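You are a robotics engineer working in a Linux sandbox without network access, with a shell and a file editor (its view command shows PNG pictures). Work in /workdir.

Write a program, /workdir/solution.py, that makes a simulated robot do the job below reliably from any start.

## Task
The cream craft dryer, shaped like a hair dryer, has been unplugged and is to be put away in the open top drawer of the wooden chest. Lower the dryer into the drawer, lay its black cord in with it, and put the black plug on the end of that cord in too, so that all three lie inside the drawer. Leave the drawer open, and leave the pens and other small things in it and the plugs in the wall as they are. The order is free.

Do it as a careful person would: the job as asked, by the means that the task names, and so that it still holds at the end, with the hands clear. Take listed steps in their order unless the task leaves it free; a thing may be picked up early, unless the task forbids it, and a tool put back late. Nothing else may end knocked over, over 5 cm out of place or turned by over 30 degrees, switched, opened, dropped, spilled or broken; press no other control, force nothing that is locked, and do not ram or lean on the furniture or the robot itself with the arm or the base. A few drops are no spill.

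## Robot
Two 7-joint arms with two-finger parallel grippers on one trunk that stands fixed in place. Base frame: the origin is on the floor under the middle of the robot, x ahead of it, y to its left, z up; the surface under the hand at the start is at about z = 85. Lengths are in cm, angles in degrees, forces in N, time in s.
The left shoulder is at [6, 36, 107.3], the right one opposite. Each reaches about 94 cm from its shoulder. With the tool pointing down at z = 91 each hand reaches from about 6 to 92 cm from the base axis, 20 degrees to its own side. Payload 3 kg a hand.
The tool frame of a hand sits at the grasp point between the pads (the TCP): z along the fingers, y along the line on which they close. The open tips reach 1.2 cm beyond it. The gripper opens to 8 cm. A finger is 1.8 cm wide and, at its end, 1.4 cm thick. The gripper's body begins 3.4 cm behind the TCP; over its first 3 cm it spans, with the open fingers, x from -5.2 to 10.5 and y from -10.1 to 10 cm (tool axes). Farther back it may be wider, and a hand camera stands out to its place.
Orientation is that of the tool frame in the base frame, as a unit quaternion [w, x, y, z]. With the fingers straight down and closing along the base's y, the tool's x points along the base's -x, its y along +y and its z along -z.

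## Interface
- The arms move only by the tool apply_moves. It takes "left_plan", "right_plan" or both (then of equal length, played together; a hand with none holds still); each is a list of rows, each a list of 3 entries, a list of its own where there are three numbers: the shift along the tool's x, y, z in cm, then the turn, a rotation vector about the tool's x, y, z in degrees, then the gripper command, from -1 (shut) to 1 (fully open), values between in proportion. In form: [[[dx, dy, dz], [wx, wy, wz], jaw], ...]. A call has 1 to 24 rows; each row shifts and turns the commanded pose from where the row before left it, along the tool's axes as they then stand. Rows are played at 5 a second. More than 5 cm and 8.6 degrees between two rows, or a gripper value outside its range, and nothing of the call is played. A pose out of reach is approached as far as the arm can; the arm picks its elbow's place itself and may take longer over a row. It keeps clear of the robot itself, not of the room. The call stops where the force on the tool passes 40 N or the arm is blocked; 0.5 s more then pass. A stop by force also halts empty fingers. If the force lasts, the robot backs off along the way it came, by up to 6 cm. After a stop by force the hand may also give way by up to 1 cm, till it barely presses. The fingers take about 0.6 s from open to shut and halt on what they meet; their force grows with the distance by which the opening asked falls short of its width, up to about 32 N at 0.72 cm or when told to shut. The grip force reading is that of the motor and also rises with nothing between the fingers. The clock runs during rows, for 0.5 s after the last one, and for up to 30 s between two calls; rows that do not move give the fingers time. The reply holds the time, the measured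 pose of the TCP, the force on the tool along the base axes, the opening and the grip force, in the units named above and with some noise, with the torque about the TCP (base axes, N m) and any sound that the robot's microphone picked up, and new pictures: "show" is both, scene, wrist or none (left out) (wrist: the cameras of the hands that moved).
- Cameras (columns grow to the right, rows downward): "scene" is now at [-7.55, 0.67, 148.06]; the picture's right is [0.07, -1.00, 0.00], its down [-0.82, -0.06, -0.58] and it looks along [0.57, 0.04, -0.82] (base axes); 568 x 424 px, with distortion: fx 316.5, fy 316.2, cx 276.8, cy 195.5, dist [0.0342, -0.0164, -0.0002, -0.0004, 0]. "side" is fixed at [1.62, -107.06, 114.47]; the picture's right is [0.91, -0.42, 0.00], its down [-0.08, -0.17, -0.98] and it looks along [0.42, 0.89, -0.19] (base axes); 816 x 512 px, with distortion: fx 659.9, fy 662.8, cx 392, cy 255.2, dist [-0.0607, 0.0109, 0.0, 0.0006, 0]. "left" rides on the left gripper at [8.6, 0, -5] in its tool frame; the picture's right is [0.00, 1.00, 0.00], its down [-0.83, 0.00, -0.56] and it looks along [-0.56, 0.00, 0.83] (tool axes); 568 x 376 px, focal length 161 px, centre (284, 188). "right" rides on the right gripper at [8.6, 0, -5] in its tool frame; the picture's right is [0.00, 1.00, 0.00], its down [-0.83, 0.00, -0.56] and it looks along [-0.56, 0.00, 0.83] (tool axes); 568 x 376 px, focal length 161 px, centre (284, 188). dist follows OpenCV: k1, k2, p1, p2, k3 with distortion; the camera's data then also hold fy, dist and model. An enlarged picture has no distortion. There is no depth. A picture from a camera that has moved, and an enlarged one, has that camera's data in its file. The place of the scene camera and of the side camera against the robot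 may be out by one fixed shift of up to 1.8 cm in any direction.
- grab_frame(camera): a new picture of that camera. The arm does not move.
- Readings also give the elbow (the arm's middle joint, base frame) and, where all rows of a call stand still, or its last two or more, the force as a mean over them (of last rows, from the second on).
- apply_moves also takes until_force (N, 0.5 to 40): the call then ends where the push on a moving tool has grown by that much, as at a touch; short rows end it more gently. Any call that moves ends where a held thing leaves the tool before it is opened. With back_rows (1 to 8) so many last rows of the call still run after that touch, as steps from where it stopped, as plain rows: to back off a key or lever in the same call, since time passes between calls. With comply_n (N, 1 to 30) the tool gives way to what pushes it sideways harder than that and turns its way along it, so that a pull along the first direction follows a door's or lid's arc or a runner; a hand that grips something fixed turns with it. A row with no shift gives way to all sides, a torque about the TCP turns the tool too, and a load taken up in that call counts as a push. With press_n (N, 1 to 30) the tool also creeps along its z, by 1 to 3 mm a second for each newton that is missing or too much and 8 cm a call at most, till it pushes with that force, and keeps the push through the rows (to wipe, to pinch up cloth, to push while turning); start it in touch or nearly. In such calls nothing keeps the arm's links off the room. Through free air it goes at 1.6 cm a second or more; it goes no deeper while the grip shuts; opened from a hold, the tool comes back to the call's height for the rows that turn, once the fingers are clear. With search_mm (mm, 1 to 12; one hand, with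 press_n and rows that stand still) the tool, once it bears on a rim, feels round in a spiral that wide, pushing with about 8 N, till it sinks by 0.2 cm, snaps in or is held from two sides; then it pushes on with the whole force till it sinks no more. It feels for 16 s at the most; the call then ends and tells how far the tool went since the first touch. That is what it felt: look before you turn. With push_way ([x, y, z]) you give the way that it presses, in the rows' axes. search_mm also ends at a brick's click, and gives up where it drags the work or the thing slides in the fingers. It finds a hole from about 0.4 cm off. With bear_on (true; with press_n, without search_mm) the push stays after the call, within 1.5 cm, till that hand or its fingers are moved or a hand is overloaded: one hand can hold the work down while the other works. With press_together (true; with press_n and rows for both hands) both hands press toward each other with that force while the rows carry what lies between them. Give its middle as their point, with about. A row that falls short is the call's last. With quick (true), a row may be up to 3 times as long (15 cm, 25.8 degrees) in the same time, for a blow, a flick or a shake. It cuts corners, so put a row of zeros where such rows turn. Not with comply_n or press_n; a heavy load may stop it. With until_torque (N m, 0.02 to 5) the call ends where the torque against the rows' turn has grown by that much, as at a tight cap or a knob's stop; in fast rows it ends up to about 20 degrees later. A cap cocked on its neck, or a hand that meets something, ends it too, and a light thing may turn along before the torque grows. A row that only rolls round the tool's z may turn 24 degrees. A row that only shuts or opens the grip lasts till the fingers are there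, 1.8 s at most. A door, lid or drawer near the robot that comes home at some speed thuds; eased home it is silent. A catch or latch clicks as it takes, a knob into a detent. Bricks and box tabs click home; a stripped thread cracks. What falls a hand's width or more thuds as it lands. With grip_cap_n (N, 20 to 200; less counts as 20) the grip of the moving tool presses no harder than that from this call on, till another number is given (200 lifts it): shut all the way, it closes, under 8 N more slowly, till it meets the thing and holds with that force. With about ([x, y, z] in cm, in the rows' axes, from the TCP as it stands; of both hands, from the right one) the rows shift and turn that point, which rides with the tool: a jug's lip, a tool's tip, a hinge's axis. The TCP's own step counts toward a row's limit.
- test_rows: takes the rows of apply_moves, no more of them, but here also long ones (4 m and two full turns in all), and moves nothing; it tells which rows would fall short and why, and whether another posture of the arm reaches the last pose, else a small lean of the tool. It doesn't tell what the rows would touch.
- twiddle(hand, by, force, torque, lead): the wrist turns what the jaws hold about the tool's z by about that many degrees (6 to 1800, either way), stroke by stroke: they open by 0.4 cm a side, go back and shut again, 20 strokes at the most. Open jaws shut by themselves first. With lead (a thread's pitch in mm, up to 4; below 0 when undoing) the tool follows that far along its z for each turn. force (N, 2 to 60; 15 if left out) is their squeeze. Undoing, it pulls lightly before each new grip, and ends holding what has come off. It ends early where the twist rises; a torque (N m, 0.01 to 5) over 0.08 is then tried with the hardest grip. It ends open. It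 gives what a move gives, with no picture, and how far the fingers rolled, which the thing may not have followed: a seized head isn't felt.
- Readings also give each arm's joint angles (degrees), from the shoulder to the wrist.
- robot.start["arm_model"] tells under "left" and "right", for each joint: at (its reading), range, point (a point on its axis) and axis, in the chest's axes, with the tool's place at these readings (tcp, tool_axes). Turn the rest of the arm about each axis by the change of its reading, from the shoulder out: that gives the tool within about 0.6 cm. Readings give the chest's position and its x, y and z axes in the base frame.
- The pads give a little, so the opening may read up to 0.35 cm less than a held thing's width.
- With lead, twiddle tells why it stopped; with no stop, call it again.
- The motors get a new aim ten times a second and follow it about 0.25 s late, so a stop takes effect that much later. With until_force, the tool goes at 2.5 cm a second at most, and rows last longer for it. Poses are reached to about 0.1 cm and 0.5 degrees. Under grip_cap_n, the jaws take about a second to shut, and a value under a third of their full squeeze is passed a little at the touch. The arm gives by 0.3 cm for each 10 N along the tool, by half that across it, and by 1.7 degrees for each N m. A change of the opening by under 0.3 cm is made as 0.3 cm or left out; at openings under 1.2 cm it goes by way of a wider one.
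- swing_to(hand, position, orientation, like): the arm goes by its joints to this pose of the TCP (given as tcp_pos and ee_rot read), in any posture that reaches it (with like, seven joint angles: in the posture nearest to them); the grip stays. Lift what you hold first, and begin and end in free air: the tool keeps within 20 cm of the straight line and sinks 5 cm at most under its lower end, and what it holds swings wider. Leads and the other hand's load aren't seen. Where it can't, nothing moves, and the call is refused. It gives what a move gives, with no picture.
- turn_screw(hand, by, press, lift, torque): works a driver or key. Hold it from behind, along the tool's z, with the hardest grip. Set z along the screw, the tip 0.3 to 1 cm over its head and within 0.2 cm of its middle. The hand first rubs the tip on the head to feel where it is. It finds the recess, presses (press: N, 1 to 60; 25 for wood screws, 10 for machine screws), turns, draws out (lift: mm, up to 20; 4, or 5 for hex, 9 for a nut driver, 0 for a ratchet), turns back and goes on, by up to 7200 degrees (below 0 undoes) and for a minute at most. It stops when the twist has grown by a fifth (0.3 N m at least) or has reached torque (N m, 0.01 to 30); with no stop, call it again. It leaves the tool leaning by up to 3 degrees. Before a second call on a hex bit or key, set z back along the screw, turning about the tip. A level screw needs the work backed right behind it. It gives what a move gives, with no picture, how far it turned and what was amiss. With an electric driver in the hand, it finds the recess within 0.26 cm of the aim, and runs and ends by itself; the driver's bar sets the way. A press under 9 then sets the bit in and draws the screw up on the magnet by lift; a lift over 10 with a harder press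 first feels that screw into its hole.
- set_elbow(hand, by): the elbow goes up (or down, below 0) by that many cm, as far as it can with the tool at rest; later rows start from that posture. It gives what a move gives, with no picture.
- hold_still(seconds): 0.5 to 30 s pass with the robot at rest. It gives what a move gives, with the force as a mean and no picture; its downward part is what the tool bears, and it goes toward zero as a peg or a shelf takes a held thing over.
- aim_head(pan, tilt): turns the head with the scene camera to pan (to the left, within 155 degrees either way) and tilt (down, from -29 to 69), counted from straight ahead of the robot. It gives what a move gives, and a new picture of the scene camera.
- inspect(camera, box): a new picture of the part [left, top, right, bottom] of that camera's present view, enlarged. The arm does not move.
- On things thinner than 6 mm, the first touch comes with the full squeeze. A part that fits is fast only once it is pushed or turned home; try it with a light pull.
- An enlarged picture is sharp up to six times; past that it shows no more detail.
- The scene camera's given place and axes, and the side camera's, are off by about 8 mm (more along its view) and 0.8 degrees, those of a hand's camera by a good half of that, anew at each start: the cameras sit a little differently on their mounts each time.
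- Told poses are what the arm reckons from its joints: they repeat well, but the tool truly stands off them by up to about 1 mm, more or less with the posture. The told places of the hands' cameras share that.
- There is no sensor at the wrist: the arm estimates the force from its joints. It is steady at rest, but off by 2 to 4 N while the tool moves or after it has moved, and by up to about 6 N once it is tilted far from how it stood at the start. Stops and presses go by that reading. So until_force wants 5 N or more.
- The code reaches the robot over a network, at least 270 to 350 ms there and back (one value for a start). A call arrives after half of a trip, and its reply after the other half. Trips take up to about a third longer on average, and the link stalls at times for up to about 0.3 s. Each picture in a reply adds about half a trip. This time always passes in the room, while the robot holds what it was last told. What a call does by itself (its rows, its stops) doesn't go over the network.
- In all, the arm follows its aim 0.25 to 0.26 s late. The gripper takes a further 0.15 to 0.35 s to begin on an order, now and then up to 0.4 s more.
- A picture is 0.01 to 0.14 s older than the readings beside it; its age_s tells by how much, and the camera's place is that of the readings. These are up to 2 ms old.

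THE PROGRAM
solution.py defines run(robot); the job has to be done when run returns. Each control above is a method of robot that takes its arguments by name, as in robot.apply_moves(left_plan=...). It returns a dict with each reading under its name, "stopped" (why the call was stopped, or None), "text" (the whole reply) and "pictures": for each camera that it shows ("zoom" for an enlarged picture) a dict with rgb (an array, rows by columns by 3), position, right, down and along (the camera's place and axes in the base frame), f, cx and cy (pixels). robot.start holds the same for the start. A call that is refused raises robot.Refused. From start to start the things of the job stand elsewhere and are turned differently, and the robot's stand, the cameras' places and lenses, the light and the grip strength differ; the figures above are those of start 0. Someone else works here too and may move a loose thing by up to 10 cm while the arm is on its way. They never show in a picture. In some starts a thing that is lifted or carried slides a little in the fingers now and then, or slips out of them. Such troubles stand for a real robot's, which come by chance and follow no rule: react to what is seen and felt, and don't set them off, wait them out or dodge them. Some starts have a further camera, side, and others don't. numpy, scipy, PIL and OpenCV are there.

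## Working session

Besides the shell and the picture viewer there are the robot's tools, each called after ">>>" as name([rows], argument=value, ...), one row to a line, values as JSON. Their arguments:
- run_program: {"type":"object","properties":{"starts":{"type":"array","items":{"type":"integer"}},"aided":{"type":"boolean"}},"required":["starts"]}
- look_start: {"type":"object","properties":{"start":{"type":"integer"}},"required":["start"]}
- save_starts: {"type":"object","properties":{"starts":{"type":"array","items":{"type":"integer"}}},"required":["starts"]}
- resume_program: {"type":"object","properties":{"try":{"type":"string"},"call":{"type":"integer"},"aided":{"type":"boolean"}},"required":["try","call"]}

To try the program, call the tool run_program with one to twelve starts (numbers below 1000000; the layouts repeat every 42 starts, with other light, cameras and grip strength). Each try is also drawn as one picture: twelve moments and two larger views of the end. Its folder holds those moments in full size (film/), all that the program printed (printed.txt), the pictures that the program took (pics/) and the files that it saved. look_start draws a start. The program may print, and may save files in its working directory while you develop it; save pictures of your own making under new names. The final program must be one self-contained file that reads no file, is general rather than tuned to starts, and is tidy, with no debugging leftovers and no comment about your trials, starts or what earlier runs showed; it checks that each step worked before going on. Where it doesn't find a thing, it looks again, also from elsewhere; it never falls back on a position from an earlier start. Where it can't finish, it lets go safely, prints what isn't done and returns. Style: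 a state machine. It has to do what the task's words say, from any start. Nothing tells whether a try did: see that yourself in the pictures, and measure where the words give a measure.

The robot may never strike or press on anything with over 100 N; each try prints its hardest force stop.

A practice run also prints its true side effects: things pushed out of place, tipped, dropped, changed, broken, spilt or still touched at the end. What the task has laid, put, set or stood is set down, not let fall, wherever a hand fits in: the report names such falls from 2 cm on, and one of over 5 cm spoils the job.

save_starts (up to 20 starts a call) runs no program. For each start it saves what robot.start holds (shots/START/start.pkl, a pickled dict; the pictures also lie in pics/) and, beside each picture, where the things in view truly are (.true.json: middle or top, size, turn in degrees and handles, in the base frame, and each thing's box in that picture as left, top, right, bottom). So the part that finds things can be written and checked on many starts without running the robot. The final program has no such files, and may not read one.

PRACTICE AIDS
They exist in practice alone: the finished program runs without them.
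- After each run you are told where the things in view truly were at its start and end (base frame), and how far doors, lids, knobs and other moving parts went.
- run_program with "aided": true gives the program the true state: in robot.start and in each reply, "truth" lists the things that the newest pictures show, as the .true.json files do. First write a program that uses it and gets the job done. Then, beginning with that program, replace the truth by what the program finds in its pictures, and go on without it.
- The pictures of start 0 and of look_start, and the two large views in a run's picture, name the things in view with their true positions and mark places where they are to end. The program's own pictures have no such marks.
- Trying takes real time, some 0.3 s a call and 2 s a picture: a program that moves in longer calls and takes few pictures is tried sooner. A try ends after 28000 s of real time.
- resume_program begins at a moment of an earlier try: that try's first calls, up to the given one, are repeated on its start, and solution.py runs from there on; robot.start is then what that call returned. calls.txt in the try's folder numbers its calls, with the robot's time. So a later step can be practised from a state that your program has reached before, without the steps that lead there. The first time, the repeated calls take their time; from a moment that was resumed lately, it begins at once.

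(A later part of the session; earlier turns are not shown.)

View /workdir/dev/t.png

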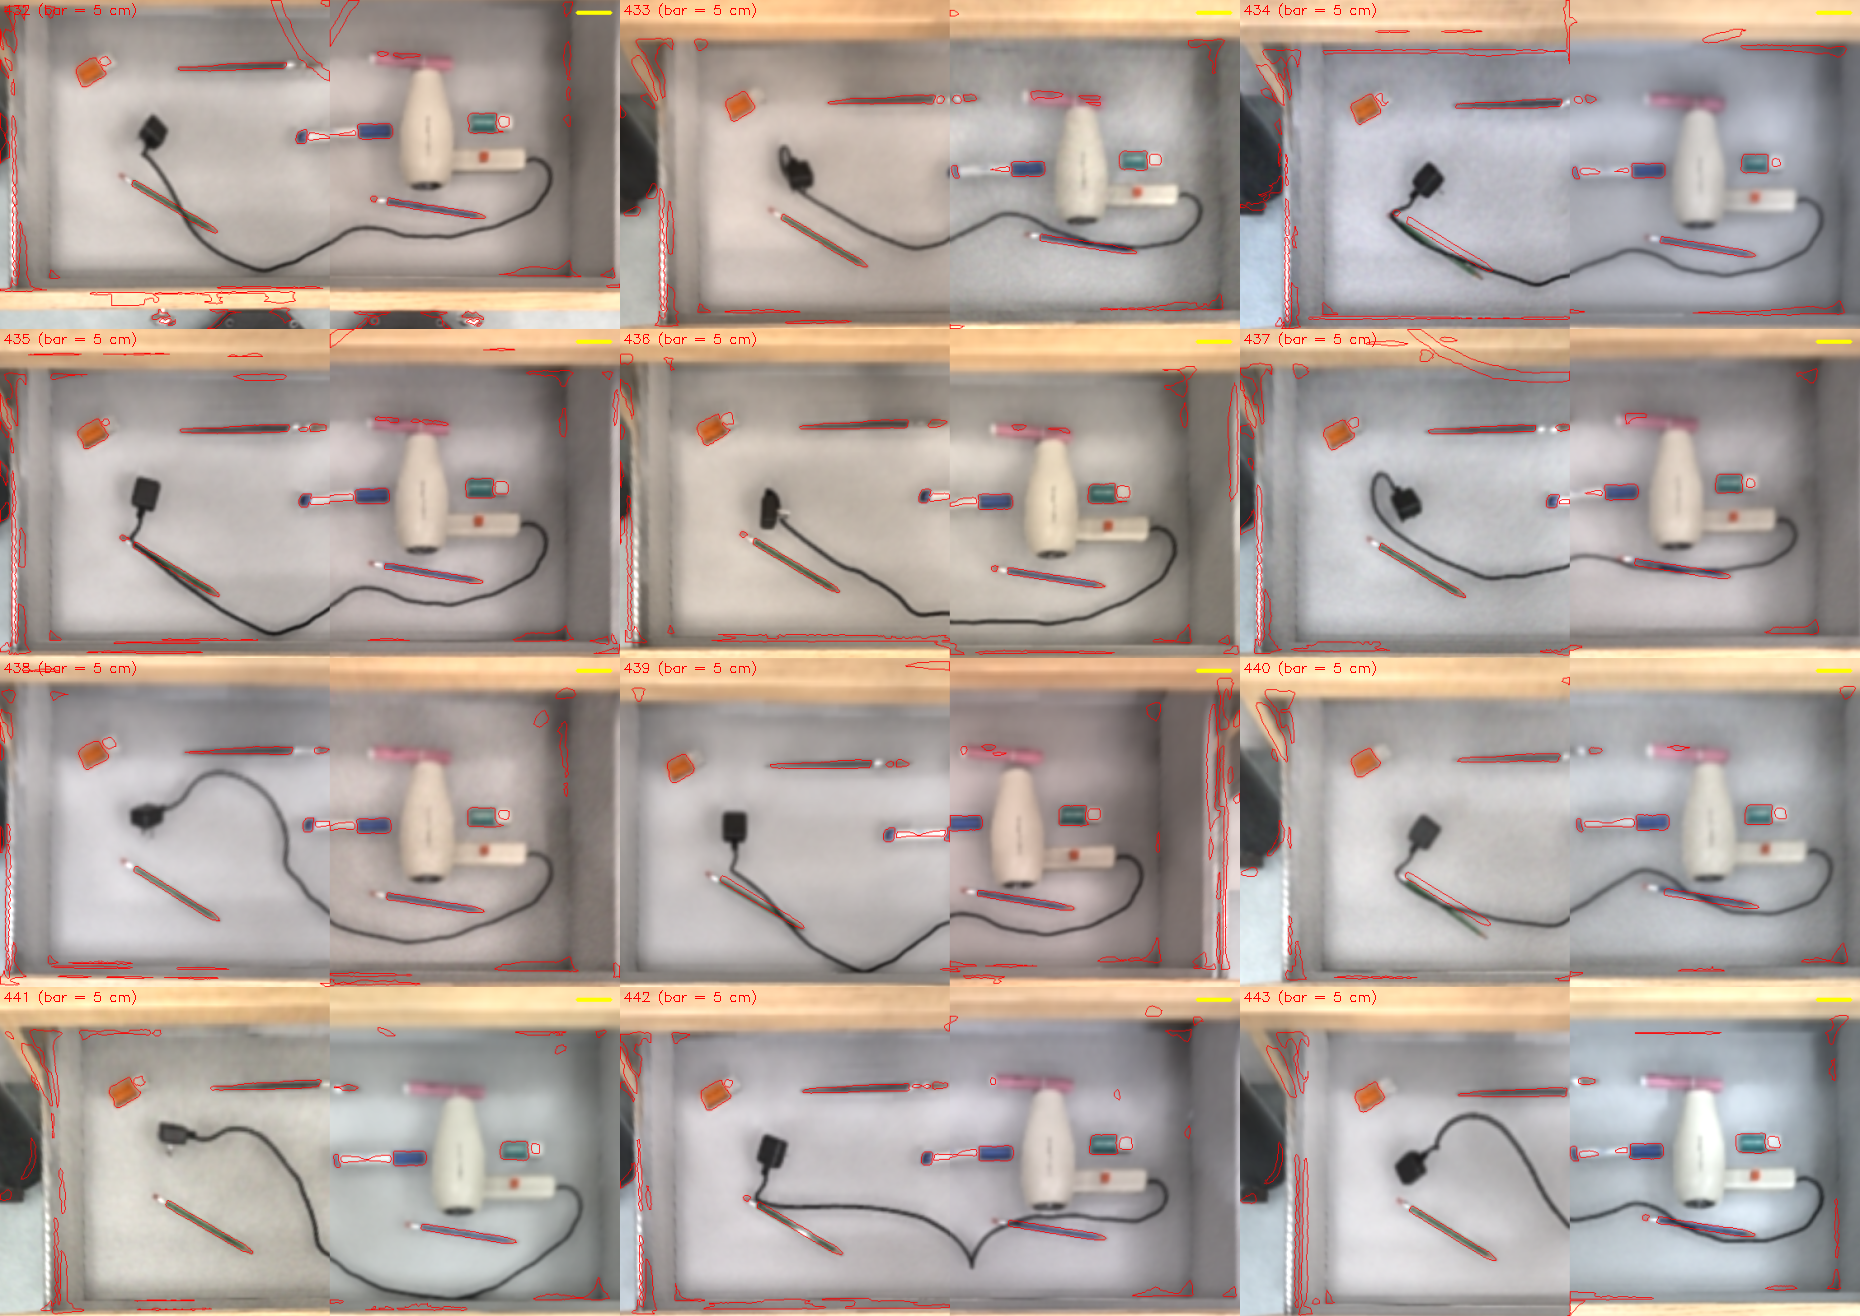

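>>> run_program(starts=[444,445,446,447,448,449,450,451,452,453,454,455])

```text
start 444: the program ran to its end; ended at 165 s after 60 calls; force stops 0; side effects: none; picture: runs/059_start444/film.png
truly, at the start (base frame, cm): craft dryer middle [82.5, -15.1, 90.9], turned 0.0 degrees; top craft chest drawer inside top [54.2, 10.0, 63.6], turned -90.0 degrees; craft dryer cord middle [72.1, 1.2, 87.0]; craft dryer plug middle [84.3, 18.1, 87.0], turned 169.0 degrees; light box power button middle [68.8, -24.5, 87.2], slid to -0.0 (shut 0.0, open 0.2); dryer switch middle [78.8, -17.8, 91.5], slid to 0.0 (shut 0.0, open 1.4); light box middle [82.8, -8.0, 86.1], turned -90.0 degrees; rubber stamp middle [70.0, 50.0, 88.9], turned 0.0 degrees; top craft chest drawer middle [47.5, 10.0, 68.1], slid to 30.0 (shut 0.0, open 39.3)
truly, at the end (base frame, cm): craft dryer middle [54.6, -12.8, 67.2], turned 1.0 degrees; top craft chest drawer inside top [54.2, 10.0, 63.6], turned -90.0 degrees; craft dryer cord middle [42.5, 4.3, 64.3]; craft dryer plug middle [54.4, 33.1, 65.6], turned -124.0 degrees
truly, parts that move: light box power button slides from 0 (shut) to 2 (open) mm: -0 at the start, -0 to -0 on the way, -0 at the end; dryer switch slides from 0 (shut) to 14 (open) mm: 0 at the start, 0 to 0 on the way, -0 at the end; top craft chest drawer slides from 0 (shut) to 393 (open) mm: 300 at the start, 300 to 300 on the way, 300 at the end; desk lamp switch slides from 0 (shut) to 2 (open) mm: -0 at the start, -0 to -0 on the way, -0 at the end; middle craft chest drawer slides from 0 (shut) to 393 (open) mm: 0 at the start, 0 to 0 on the way, 0 at the end
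Done: the dryer, its cord and its plug lie inside the drawer.

start 445: the program ran to its end; ended at 220 s after 91 calls; force stops 0; side effects: none; picture: runs/059_start445/film.png
truly, at the start (base frame, cm): craft dryer middle [77.5, -10.1, 90.9], turned 0.0 degrees; top craft chest drawer inside top [49.2, 15.0, 63.6], turned -90.0 degrees; craft dryer cord middle [63.8, 4.9, 86.9]; craft dryer plug middle [72.6, 27.1, 87.0], turned -169.0 degrees; rubber stamp middle [65.0, 55.0, 88.9], turned 0.0 degrees; desk lamp middle [80.9, 45.0, 107.8], turned -90.0 degrees; top craft chest drawer middle [42.5, 15.0, 68.1], slid to 30.0 (shut 0.0, open 39.3); desk fan vanes middle [81.1, -54.0, 111.5], turned to 0.0 degrees (shut 0.0, open 180.0); desk fan speed dial middle [78.3, -54.0, 89.7], turned to 0.0 degrees (shut 0.0, open 120.0); art brush middle [61.3, 23.5, 64.0], turned -89.0 degrees; pencil middle [40.5, 36.2, 63.9], turned -121.0 degrees; marker pen middle [50.4, 9.4, 64.5], turned -88.0 degrees
truly, at the end (base frame, cm): craft dryer middle [49.0, -8.1, 67.2], turned 1.0 degrees; top craft chest drawer inside top [49.2, 15.0, 63.6], turned -90.0 degrees; craft dryer cord middle [38.7, 8.2, 64.4]; craft dryer plug middle [49.7, 38.7, 65.6], turned -118.0 degrees; rubber stamp middle [65.0, 55.0, 88.9], turned 0.0 degrees
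truly, parts that move: top craft chest drawer slides from 0 (shut) to 393 (open) mm: 300 at the start, 300 to 300 on the way, 300 at the end; desk fan vanes turns from 0 (shut) to 180 (open) degrees: 0 at the start, 0 to 0 on the way, 0 at the end; desk fan speed dial turns from 0 (shut) to 120 (open) degrees: 0 at the start, 0 to 0 on the way, 0 at the end; light box power button slides from 0 (shut) to 2 (open) mm: -0 at the start, -0 to -0 on the way, -0 at the end; dryer switch slides from 0 (shut) to 14 (open) mm: 0 at the start, 0 to 0 on the way, -0 at the end; desk lamp switch slides from 0 (shut) to 2 (open) mm: -0 at the start, -0 to -0 on the way, -0 at the end; middle craft chest drawer slides from 0 (shut) to 393 (open) mm: 0 at the start, 0 to 0 on the way, 0 at the end
Done: the dryer, its cord and its plug lie inside the drawer.

start 446: the program ran to its end; ended at 188 s after 67 calls; force stops 0; side effects: none; picture: runs/059_start446/film.png
truly, at the start (base frame, cm): craft dryer middle [77.5, -15.1, 90.9], turned 0.0 degrees; top craft chest drawer inside top [49.2, 10.0, 63.6], turned -90.0 degrees; craft dryer cord middle [73.2, 4.2, 87.1]; craft dryer plug middle [83.5, 25.8, 86.9], turned 158.0 degrees; light box power button middle [63.8, -24.5, 87.2], slid to -0.0 (shut 0.0, open 0.2); dryer switch middle [73.8, -17.8, 91.5], slid to 0.0 (shut 0.0, open 1.4); rubber stamp middle [65.0, 50.0, 88.9], turned 0.0 degrees; light box middle [77.8, -8.0, 86.1], turned -90.0 degrees; desk lamp middle [80.9, 40.0, 107.8], turned -90.0 degrees; desk fan vanes middle [81.1, -59.0, 111.5], turned to 0.0 degrees (shut 0.0, open 180.0); desk lamp switch middle [88.1, 35.3, 87.2], slid to -0.0 (shut 0.0, open 0.2); desk fan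 speed dial middle [78.3, -59.0, 89.7], turned to 0.0 degrees (shut 0.0, open 120.0); desk fan middle [85.3, -59.0, 104.9], turned -90.0 degrees; pencil middle [40.5, 31.2, 63.9], turned -121.0 degrees
truly, at the end (base frame, cm): craft dryer middle [49.6, -12.5, 67.1], turned 0.0 degrees; top craft chest drawer inside top [49.2, 10.0, 63.6], turned -90.0 degrees; craft dryer cord middle [43.1, 6.1, 64.4]; craft dryer plug middle [48.7, 33.9, 65.5], turned -142.0 degrees; rubber stamp middle [65.0, 50.0, 88.9], turned 0.0 degrees
truly, parts that move: light box power button slides from 0 (shut) to 2 (open) mm: -0 at the start, -0 to -0 on the way, -0 at the end; dryer switch slides from 0 (shut) to 14 (open) mm: 0 at the start, 0 to 0 on the way, -0 at the end; desk fan vanes turns from 0 (shut) to 180 (open) degrees: 0 at the start, 0 to 0 on the way, 0 at the end; desk lamp switch slides from 0 (shut) to 2 (open) mm: -0 at the start, -0 to -0 on the way, -0 at the end; desk fan speed dial turns from 0 (shut) to 120 (open) degrees: 0 at the start, 0 to 0 on the way, 0 at the end; top craft chest drawer slides from 0 (shut) to 393 (open) mm: 300 at the start, 300 to 300 on the way, 300 at the end
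Done: the dryer, its cord and its plug lie inside the drawer.

start 447: the program ran to its end; ended at 166 s after 62 calls; force stops 0; side effects: none; picture: runs/059_start447/film.png
truly, at the start (base frame, cm): craft dryer middle [77.5, -5.1, 90.9], turned 0.0 degrees; top craft chest drawer inside top [49.2, 20.0, 63.6], turned -90.0 degrees; craft dryer cord middle [63.9, 14.3, 86.9]; craft dryer plug middle [59.9, 41.6, 86.9], turned 92.0 degrees; rubber stamp middle [65.0, 60.0, 88.9], turned 0.0 degrees; desk fan vanes middle [81.1, -49.0, 111.5], turned to 0.0 degrees (shut 0.0, open 180.0); desk fan speed dial middle [78.3, -49.0, 89.7], turned to 0.0 degrees (shut 0.0, open 120.0); desk lamp middle [80.9, 50.0, 107.8], turned -90.0 degrees; paint palette middle [72.8, -81.0, 85.2], turned -85.0 degrees; desk fan middle [85.3, -49.0, 104.9], turned -90.0 degrees
truly, at the end (base frame, cm): craft dryer middle [49.2, -2.6, 67.2], turned 0.0 degrees; top craft chest drawer inside top [49.2, 20.0, 63.6], turned -90.0 degrees; craft dryer cord middle [43.7, 17.2, 64.0]; craft dryer plug middle [48.3, 43.3, 65.5], turned 94.0 degrees; rubber stamp middle [65.0, 60.0, 88.9], turned 0.0 degrees; pencil middle [40.5, 41.2, 63.9], turned -121.0 degrees
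truly, parts that move: desk fan vanes turns from 0 (shut) to 180 (open) degrees: 0 at the start, 0 to 0 on the way, 0 at the end; desk fan speed dial turns from 0 (shut) to 120 (open) degrees: 0 at the start, 0 to 0 on the way, 0 at the end; light box power button slides from 0 (shut) to 2 (open) mm: -0 at the start, -0 to -0 on the way, -0 at the end; dryer switch slides from 0 (shut) to 14 (open) mm: 0 at the start, 0 to 0 on the way, 0 at the end; top craft chest drawer slides from 0 (shut) to 393 (open) mm: 300 at the start, 300 to 300 on the way, 300 at the end; desk lamp switch slides from 0 (shut) to 2 (open) mm: -0 at the start, -0 to -0 on the way, -0 at the end; middle craft chest drawer slides from 0 (shut) to 393 (open) mm: 0 at the start, 0 to 0 on the way, 0 at the end
Done: the dryer, its cord and its plug lie inside the drawer.

start 448: the program ran to its end; ended at 161 s after 60 calls; force stops 0; side effects: none; picture: runs/059_start448/film.png
truly, at the start (base frame, cm): craft dryer middle [77.5, -10.1, 90.9], turned 0.0 degrees; top craft chest drawer inside top [49.2, 15.0, 63.6], turned -90.0 degrees; craft dryer cord middle [60.9, 6.8, 86.7]; craft dryer plug middle [66.9, 32.5, 87.1], turned -147.0 degrees; dryer switch middle [73.8, -12.8, 91.5], slid to 0.0 (shut 0.0, open 1.4); light box power button middle [63.8, -19.5, 87.2], slid to -0.0 (shut 0.0, open 0.2); light box middle [77.8, -3.0, 86.1], turned -90.0 degrees; rubber stamp middle [65.0, 55.0, 88.9], turned 0.0 degrees; desk lamp middle [80.9, 45.0, 107.8], turned -90.0 degrees; light box plug middle [103.8, -19.0, 100.0], turned -90.0 degrees; desk fan vanes middle [81.1, -54.0, 111.5], turned to 0.0 degrees (shut 0.0, open 180.0); light box cord middle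 [100.0, -14.0, 87.8]; desk lamp switch middle [88.1, 40.3, 87.2], slid to -0.0 (shut 0.0, open 0.2); top craft chest drawer middle [42.5, 15.0, 68.1], slid to 30.0 (shut 0.0, open 39.3); pencil middle [40.5, 36.2, 63.9], turned -121.0 degrees; desk fan speed dial middle [78.3, -54.0, 89.7], turned to 0.0 degrees (shut 0.0, open 120.0)
truly, at the end (base frame, cm): craft dryer middle [49.3, -7.3, 67.2], turned 0.0 degrees; top craft chest drawer inside top [49.2, 15.0, 63.6], turned -90.0 degrees; craft dryer cord middle [37.7, 10.2, 64.3]; craft dryer plug middle [49.1, 38.1, 65.6], turned -132.0 degrees; rubber stamp middle [65.0, 55.0, 88.9], turned 0.0 degrees
truly, parts that move: dryer switch slides from 0 (shut) to 14 (open) mm: 0 at the start, 0 to 0 on the way, 0 at the end; light box power button slides from 0 (shut) to 2 (open) mm: -0 at the start, -0 to -0 on the way, -0 at the end; desk fan vanes turns from 0 (shut) to 180 (open) degrees: 0 at the start, 0 to 0 on the way, 0 at the end; desk lamp switch slides from 0 (shut) to 2 (open) mm: -0 at the start, -0 to -0 on the way, -0 at the end; top craft chest drawer slides from 0 (shut) to 393 (open) mm: 300 at the start, 300 to 300 on the way, 300 at the end; desk fan speed dial turns from 0 (shut) to 120 (open) degrees: 0 at the start, 0 to 0 on the way, 0 at the end; middle craft chest drawer slides from 0 (shut) to 393 (open) mm: 0 at the start, 0 to 0 on the way, 0 at the end
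Done: the dryer, its cord and its plug lie inside the drawer.

start 449: the program ran to its end; ended at 164 s after 60 calls; force stops 0; side effects: none; picture: runs/059_start449/film.png
truly, at the start (base frame, cm): craft dryer middle [77.5, -5.1, 90.9], turned 0.0 degrees; top craft chest drawer inside top [49.2, 20.0, 63.6], turned -90.0 degrees; craft dryer cord middle [58.5, 9.5, 85.1]; craft dryer plug middle [63.8, 31.7, 87.0], turned -155.0 degrees; light box power button middle [63.8, -14.5, 87.2], slid to -0.0 (shut 0.0, open 0.2); dryer switch middle [73.8, -7.8, 91.5], slid to 0.0 (shut 0.0, open 1.4); light box middle [77.8, 2.0, 86.1], turned -90.0 degrees; desk fan vanes middle [81.1, -49.0, 111.5], turned to 0.0 degrees (shut 0.0, open 180.0); rubber stamp middle [65.0, 60.0, 88.9], turned 0.0 degrees
truly, at the end (base frame, cm): craft dryer middle [49.5, -2.6, 67.2], turned 0.0 degrees; top craft chest drawer inside top [49.2, 20.0, 63.6], turned -90.0 degrees; craft dryer cord middle [37.0, 14.7, 64.3]; craft dryer plug middle [49.0, 43.8, 65.7], turned -129.0 degrees; rubber stamp middle [65.0, 60.0, 88.9], turned 0.0 degrees; pencil middle [40.5, 41.2, 63.9], turned -120.0 degrees
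truly, parts that move: light box power button slides from 0 (shut) to 2 (open) mm: -0 at the start, -0 to -0 on the way, -0 at the end; dryer switch slides from 0 (shut) to 14 (open) mm: 0 at the start, 0 to 0 on the way, 0 at the end; desk fan vanes turns from 0 (shut) to 180 (open) degrees: 0 at the start, 0 to 0 on the way, 0 at the end; top craft chest drawer slides from 0 (shut) to 393 (open) mm: 300 at the start, 300 to 300 on the way, 300 at the end; desk lamp switch slides from 0 (shut) to 2 (open) mm: -0 at the start, -0 to -0 on the way, -0 at the end; middle craft chest drawer slides from 0 (shut) to 393 (open) mm: 0 at the start, 0 to 0 on the way, 0 at the end
Done: the dryer, its cord and its plug lie inside the drawer.

start 450: the program ran to its end; ended at 201 s after 81 calls; force stops 0; side effects: none; picture: runs/059_start450/film.png
truly, at the start (base frame, cm): craft dryer middle [77.5, -15.1, 90.9], turned 0.0 degrees; top craft chest drawer inside top [49.2, 10.0, 63.6], turned -90.0 degrees; craft dryer cord middle [57.5, -1.0, 85.1]; craft dryer plug middle [57.2, 29.4, 87.2], turned -149.0 degrees; light box power button middle [63.8, -24.5, 87.2], slid to -0.0 (shut 0.0, open 0.2); dryer switch middle [73.8, -17.8, 91.5], slid to 0.0 (shut 0.0, open 1.4); rubber stamp middle [65.0, 50.0, 88.9], turned 0.0 degrees; desk lamp middle [80.9, 40.0, 107.8], turned -90.0 degrees; light box middle [77.8, -8.0, 86.1], turned -90.0 degrees; pencil middle [40.5, 31.2, 63.9], turned -121.0 degrees; top craft chest drawer middle [42.5, 10.0, 68.1], slid to 30.0 (shut 0.0, open 39.3); eraser middle [60.8, 42.0, 64.1], turned -61.0 degrees; art brush middle [61.3, 18.5, 64.0], turned -89.0 degrees
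truly, at the end (base frame, cm): craft dryer middle [49.4, -13.0, 67.2], turned 0.0 degrees; top craft chest drawer inside top [49.2, 10.0, 63.6], turned -90.0 degrees; craft dryer cord middle [42.0, 4.9, 64.4]; craft dryer plug middle [49.9, 36.7, 65.8], turned -117.0 degrees; rubber stamp middle [65.0, 50.0, 88.9], turned 0.0 degrees
truly, parts that move: light box power button slides from 0 (shut) to 2 (open) mm: -0 at the start, -0 to -0 on the way, -0 at the end; dryer switch slides from 0 (shut) to 14 (open) mm: 0 at the start, 0 to 0 on the way, 0 at the end; top craft chest drawer slides from 0 (shut) to 393 (open) mm: 300 at the start, 300 to 300 on the way, 300 at the end; desk lamp switch slides from 0 (shut) to 2 (open) mm: -0 at the start, -0 to -0 on the way, -0 at the end; middle craft chest drawer slides from 0 (shut) to 393 (open) mm: 0 at the start, 0 to 0 on the way, 0 at the end
Done: the dryer, its cord and its plug lie inside the drawer.

start 451: the program ran to its end; ended at 211 s after 83 calls; force stops 0; side effects: none; picture: runs/059_start451/film.png
truly, at the start (base frame, cm): craft dryer middle [82.5, -10.1, 90.9], turned 0.0 degrees; top craft chest drawer inside top [54.2, 15.0, 63.6], turned -90.0 degrees; craft dryer cord middle [77.3, 8.6, 87.1]; craft dryer plug middle [90.4, 30.8, 87.0], turned -171.0 degrees; rubber stamp middle [70.0, 55.0, 88.9], turned 0.0 degrees; desk lamp middle [85.9, 45.0, 107.8], turned -90.0 degrees
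truly, at the end (base frame, cm): craft dryer middle [54.5, -7.5, 67.2], turned 1.0 degrees; top craft chest drawer inside top [54.2, 15.0, 63.6], turned -90.0 degrees; craft dryer cord middle [46.2, 10.6, 64.3]; craft dryer plug middle [55.5, 38.1, 65.5], turned -133.0 degrees
truly, parts that move: light box power button slides from 0 (shut) to 2 (open) mm: -0 at the start, -0 to -0 on the way, -0 at the end; dryer switch slides from 0 (shut) to 14 (open) mm: 0 at the start, 0 to 0 on the way, 0 at the end; top craft chest drawer slides from 0 (shut) to 393 (open) mm: 300 at the start, 300 to 300 on the way, 300 at the end; desk lamp switch slides from 0 (shut) to 2 (open) mm: -0 at the start, -0 to -0 on the way, -0 at the end; middle craft chest drawer slides from 0 (shut) to 393 (open) mm: 0 at the start, 0 to 0 on the way, 0 at the end
Done: the dryer, its cord and its plug lie inside the drawer.

start 452: the program ran to its end; ended at 155 s after 59 calls; force stops 0; side effects: none; picture: runs/059_start452/film.png
truly, at the start (base frame, cm): craft dryer middle [77.5, -10.1, 90.9], turned 0.0 degrees; top craft chest drawer inside top [49.2, 15.0, 63.6], turned -90.0 degrees; craft dryer cord middle [58.5, 1.9, 84.9]; craft dryer plug middle [62.7, 22.0, 87.1], turned 61.0 degrees; light box power button middle [63.8, -19.5, 87.2], slid to -0.0 (shut 0.0, open 0.2); dryer switch middle [73.8, -12.8, 91.5], slid to 0.0 (shut 0.0, open 1.4); rubber stamp middle [65.0, 55.0, 88.9], turned 0.0 degrees; desk lamp middle [80.9, 45.0, 107.8], turned -90.0 degrees; light box middle [77.8, -3.0, 86.1], turned -90.0 degrees
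truly, at the end (base frame, cm): craft dryer middle [49.6, -7.6, 67.2], turned 1.0 degrees; top craft chest drawer inside top [49.2, 15.0, 63.6], turned -90.0 degrees; craft dryer cord middle [40.3, 10.8, 64.9]; craft dryer plug middle [49.7, 38.6, 65.4], turned 77.0 degrees; rubber stamp middle [65.0, 55.0, 88.9], turned 0.0 degrees
truly, parts that move: light box power button slides from 0 (shut) to 2 (open) mm: -0 at the start, -0 to -0 on the way, -0 at the end; dryer switch slides from 0 (shut) to 14 (open) mm: 0 at the start, 0 to 0 on the way, 0 at the end; top craft chest drawer slides from 0 (shut) to 393 (open) mm: 300 at the start, 300 to 300 on the way, 300 at the end; desk lamp switch slides from 0 (shut) to 2 (open) mm: -0 at the start, -0 to -0 on the way, -0 at the end; middle craft chest drawer slides from 0 (shut) to 393 (open) mm: 0 at the start, 0 to 0 on the way, 0 at the end
Done: the dryer, its cord and its plug lie inside the drawer.

start 453: the program ran to its end; ended at 225 s after 92 calls; force stops 0; side effects: none; picture: runs/059_start453/film.png
truly, at the start (base frame, cm): craft dryer middle [77.5, -15.1, 90.9], turned 0.0 degrees; top craft chest drawer inside top [49.2, 10.0, 63.6], turned -90.0 degrees; craft dryer cord middle [57.7, -18.4, 84.6]; craft dryer plug middle [57.8, 0.6, 87.1], turned 26.0 degrees; dryer switch middle [73.8, -17.8, 91.5], slid to 0.0 (shut 0.0, open 1.4); light box power button middle [63.8, -24.5, 87.2], slid to -0.0 (shut 0.0, open 0.2); light box middle [77.8, -8.0, 86.1], turned -90.0 degrees; rubber stamp middle [65.0, 50.0, 88.9], turned 0.0 degrees; top craft chest drawer middle [42.5, 10.0, 68.1], slid to 30.0 (shut 0.0, open 39.3); light box plug middle [103.8, -24.0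, 100.0], turned -90.0 degrees
truly, at the end (base frame, cm): craft dryer middle [49.9, -13.2, 67.1], turned -3.0 degrees; top craft chest drawer inside top [49.2, 10.0, 63.6], turned -90.0 degrees; craft dryer cord middle [47.7, 5.1, 64.6]; craft dryer plug middle [49.5, 34.3, 65.8], turned 48.0 degrees; rubber stamp middle [65.0, 50.0, 88.9], turned 0.0 degrees
truly, parts that move: dryer switch slides from 0 (shut) to 14 (open) mm: 0 at the start, 0 to 0 on the way, -0 at the end; light box power button slides from 0 (shut) to 2 (open) mm: -0 at the start, -0 to -0 on the way, -0 at the end; top craft chest drawer slides from 0 (shut) to 393 (open) mm: 300 at the start, 300 to 300 on the way, 300 at the end; desk lamp switch slides from 0 (shut) to 2 (open) mm: -0 at the start, -0 to -0 on the way, -0 at the end; middle craft chest drawer slides from 0 (shut) to 393 (open) mm: 0 at the start, 0 to 0 on the way, 0 at the end
Done: the dryer, its cord and its plug lie inside the drawer.

start 454: the program ran to its end; ended at 164 s after 61 calls; force stops 0; side effects: none; picture: runs/059_start454/film.png
truly, at the start (base frame, cm): craft dryer middle [77.5, -15.1, 90.9], turned 0.0 degrees; top craft chest drawer inside top [49.2, 10.0, 63.6], turned -90.0 degrees; craft dryer cord middle [66.7, 1.5, 87.0]; craft dryer plug middle [71.1, 22.9, 86.9], turned 119.0 degrees; light box power button middle [63.8, -24.5, 87.2], slid to -0.0 (shut 0.0, open 0.2); dryer switch middle [73.8, -17.8, 91.5], slid to 0.0 (shut 0.0, open 1.4); rubber stamp middle [65.0, 50.0, 88.9], turned 0.0 degrees; light box middle [77.8, -8.0, 86.1], turned -90.0 degrees; desk lamp middle [80.9, 40.0, 107.8], turned -90.0 degrees; desk fan vanes middle [81.1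, -59.0, 111.5], turned to 0.0 degrees (shut 0.0, open 180.0)
truly, at the end (base frame, cm): craft dryer middle [49.4, -12.3, 67.2], turned 0.0 degrees; top craft chest drawer inside top [49.2, 10.0, 63.6], turned -90.0 degrees; craft dryer cord middle [44.1, 7.1, 64.2]; craft dryer plug middle [49.6, 31.8, 65.5], turned 126.0 degrees; rubber stamp middle [65.0, 50.0, 88.9], turned 0.0 degrees
truly, parts that move: light box power button slides from 0 (shut) to 2 (open) mm: -0 at the start, -0 to -0 on the way, -0 at the end; dryer switch slides from 0 (shut) to 14 (open) mm: 0 at the start, 0 to 0 on the way, 0 at the end; desk fan vanes turns from 0 (shut) to 180 (open) degrees: 0 at the start, 0 to 0 on the way, 0 at the end; top craft chest drawer slides from 0 (shut) to 393 (open) mm: 300 at the start, 300 to 300 on the way, 300 at the end; desk lamp switch slides from 0 (shut) to 2 (open) mm: -0 at the start, -0 to -0 on the way, -0 at the end; middle craft chest drawer slides from 0 (shut) to 393 (open) mm: 0 at the start, 0 to 0 on the way, 0 at the end
Done: the dryer, its cord and its plug lie inside the drawer.

start 455: the program ran to its end; ended at 167 s after 60 calls; force stops 0; side effects: none; picture: runs/059_start455/film.png
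truly, at the start (base frame, cm): craft dryer middle [77.5, -15.1, 90.9], turned 0.0 degrees; top craft chest drawer inside top [49.2, 10.0, 63.6], turned -90.0 degrees; craft dryer cord middle [66.9, 4.1, 87.0]; craft dryer plug middle [73.8, 28.3, 86.9], turned 168.0 degrees; dryer switch middle [73.8, -17.8, 91.5], slid to 0.0 (shut 0.0, open 1.4); light box power button middle [63.8, -24.5, 87.2], slid to -0.0 (shut 0.0, open 0.2); light box middle [77.8, -8.0, 86.1], turned -90.0 degrees; rubber stamp middle [65.0, 50.0, 88.9], turned 0.0 degrees; desk lamp middle [80.9, 40.0, 107.8], turned -90.0 degrees; desk fan vanes middle [81.1, -59.0, 111.5], turned to 0.0 degrees (shut 0.0, open 180.0); light box plug middle [103.8, -24.0, 100.0], turned -90.0 degrees
truly, at the end (base frame, cm): craft dryer middle [49.2, -12.2, 67.2], turned 0.0 degrees; top craft chest drawer inside top [49.2, 10.0, 63.6], turned -90.0 degrees; craft dryer cord middle [37.2, 5.5, 64.3]; craft dryer plug middle [49.3, 33.7, 65.5], turned -132.0 degrees; rubber stamp middle [65.0, 50.0, 88.9], turned 0.0 degrees
truly, parts that move: dryer switch slides from 0 (shut) to 14 (open) mm: 0 at the start, 0 to 0 on the way, 0 at the end; light box power button slides from 0 (shut) to 2 (open) mm: -0 at the start, -0 to -0 on the way, -0 at the end; desk fan vanes turns from 0 (shut) to 180 (open) degrees: 0 at the start, 0 to 0 on the way, 0 at the end; top craft chest drawer slides from 0 (shut) to 393 (open) mm: 300 at the start, 300 to 300 on the way, 300 at the end; desk lamp switch slides from 0 (shut) to 2 (open) mm: -0 at the start, -0 to -0 on the way, -0 at the end; middle craft chest drawer slides from 0 (shut) to 393 (open) mm: 0 at the start, 0 to 0 on the way, 0 at the end
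Done: the dryer, its cord and its plug lie inside the drawer.
```

```bash
cd /workdir/dev; cmp ../solution.py clean_v5.py && echo same; python3 pens.py 059; for s in $(seq 444 455); do echo -n "$s: "; grep hold_still ../runs/059_start$s/calls.txt | cut -d' ' -f1,2 | tr '\n' ';'; echo; done
```

```text
same
444: 35 99.4;37 104.5;
445: 33 71.2;48 103.5;64 154.5;66 157.2;68 162.2;
446: 42 121.2;44 125.7;
447: 37 100.3;39 105.2;
448: 35 97.0;37 102.0;
449: 35 99.0;37 104.2;
450: 38 81.7;54 134.2;56 136.9;58 141.7;
451: 25 53.4;57 143.6;59 148.6;
452: 34 92.4;36 97.1;
453: 22 40.7;24 43.5;35 73.4;48 102.8;59 126.9;65 158.2;67 161.7;69 164.4;
454: 22 43.6;36 98.1;38 102.9;
455: 35 100.8;37 105.3;
```

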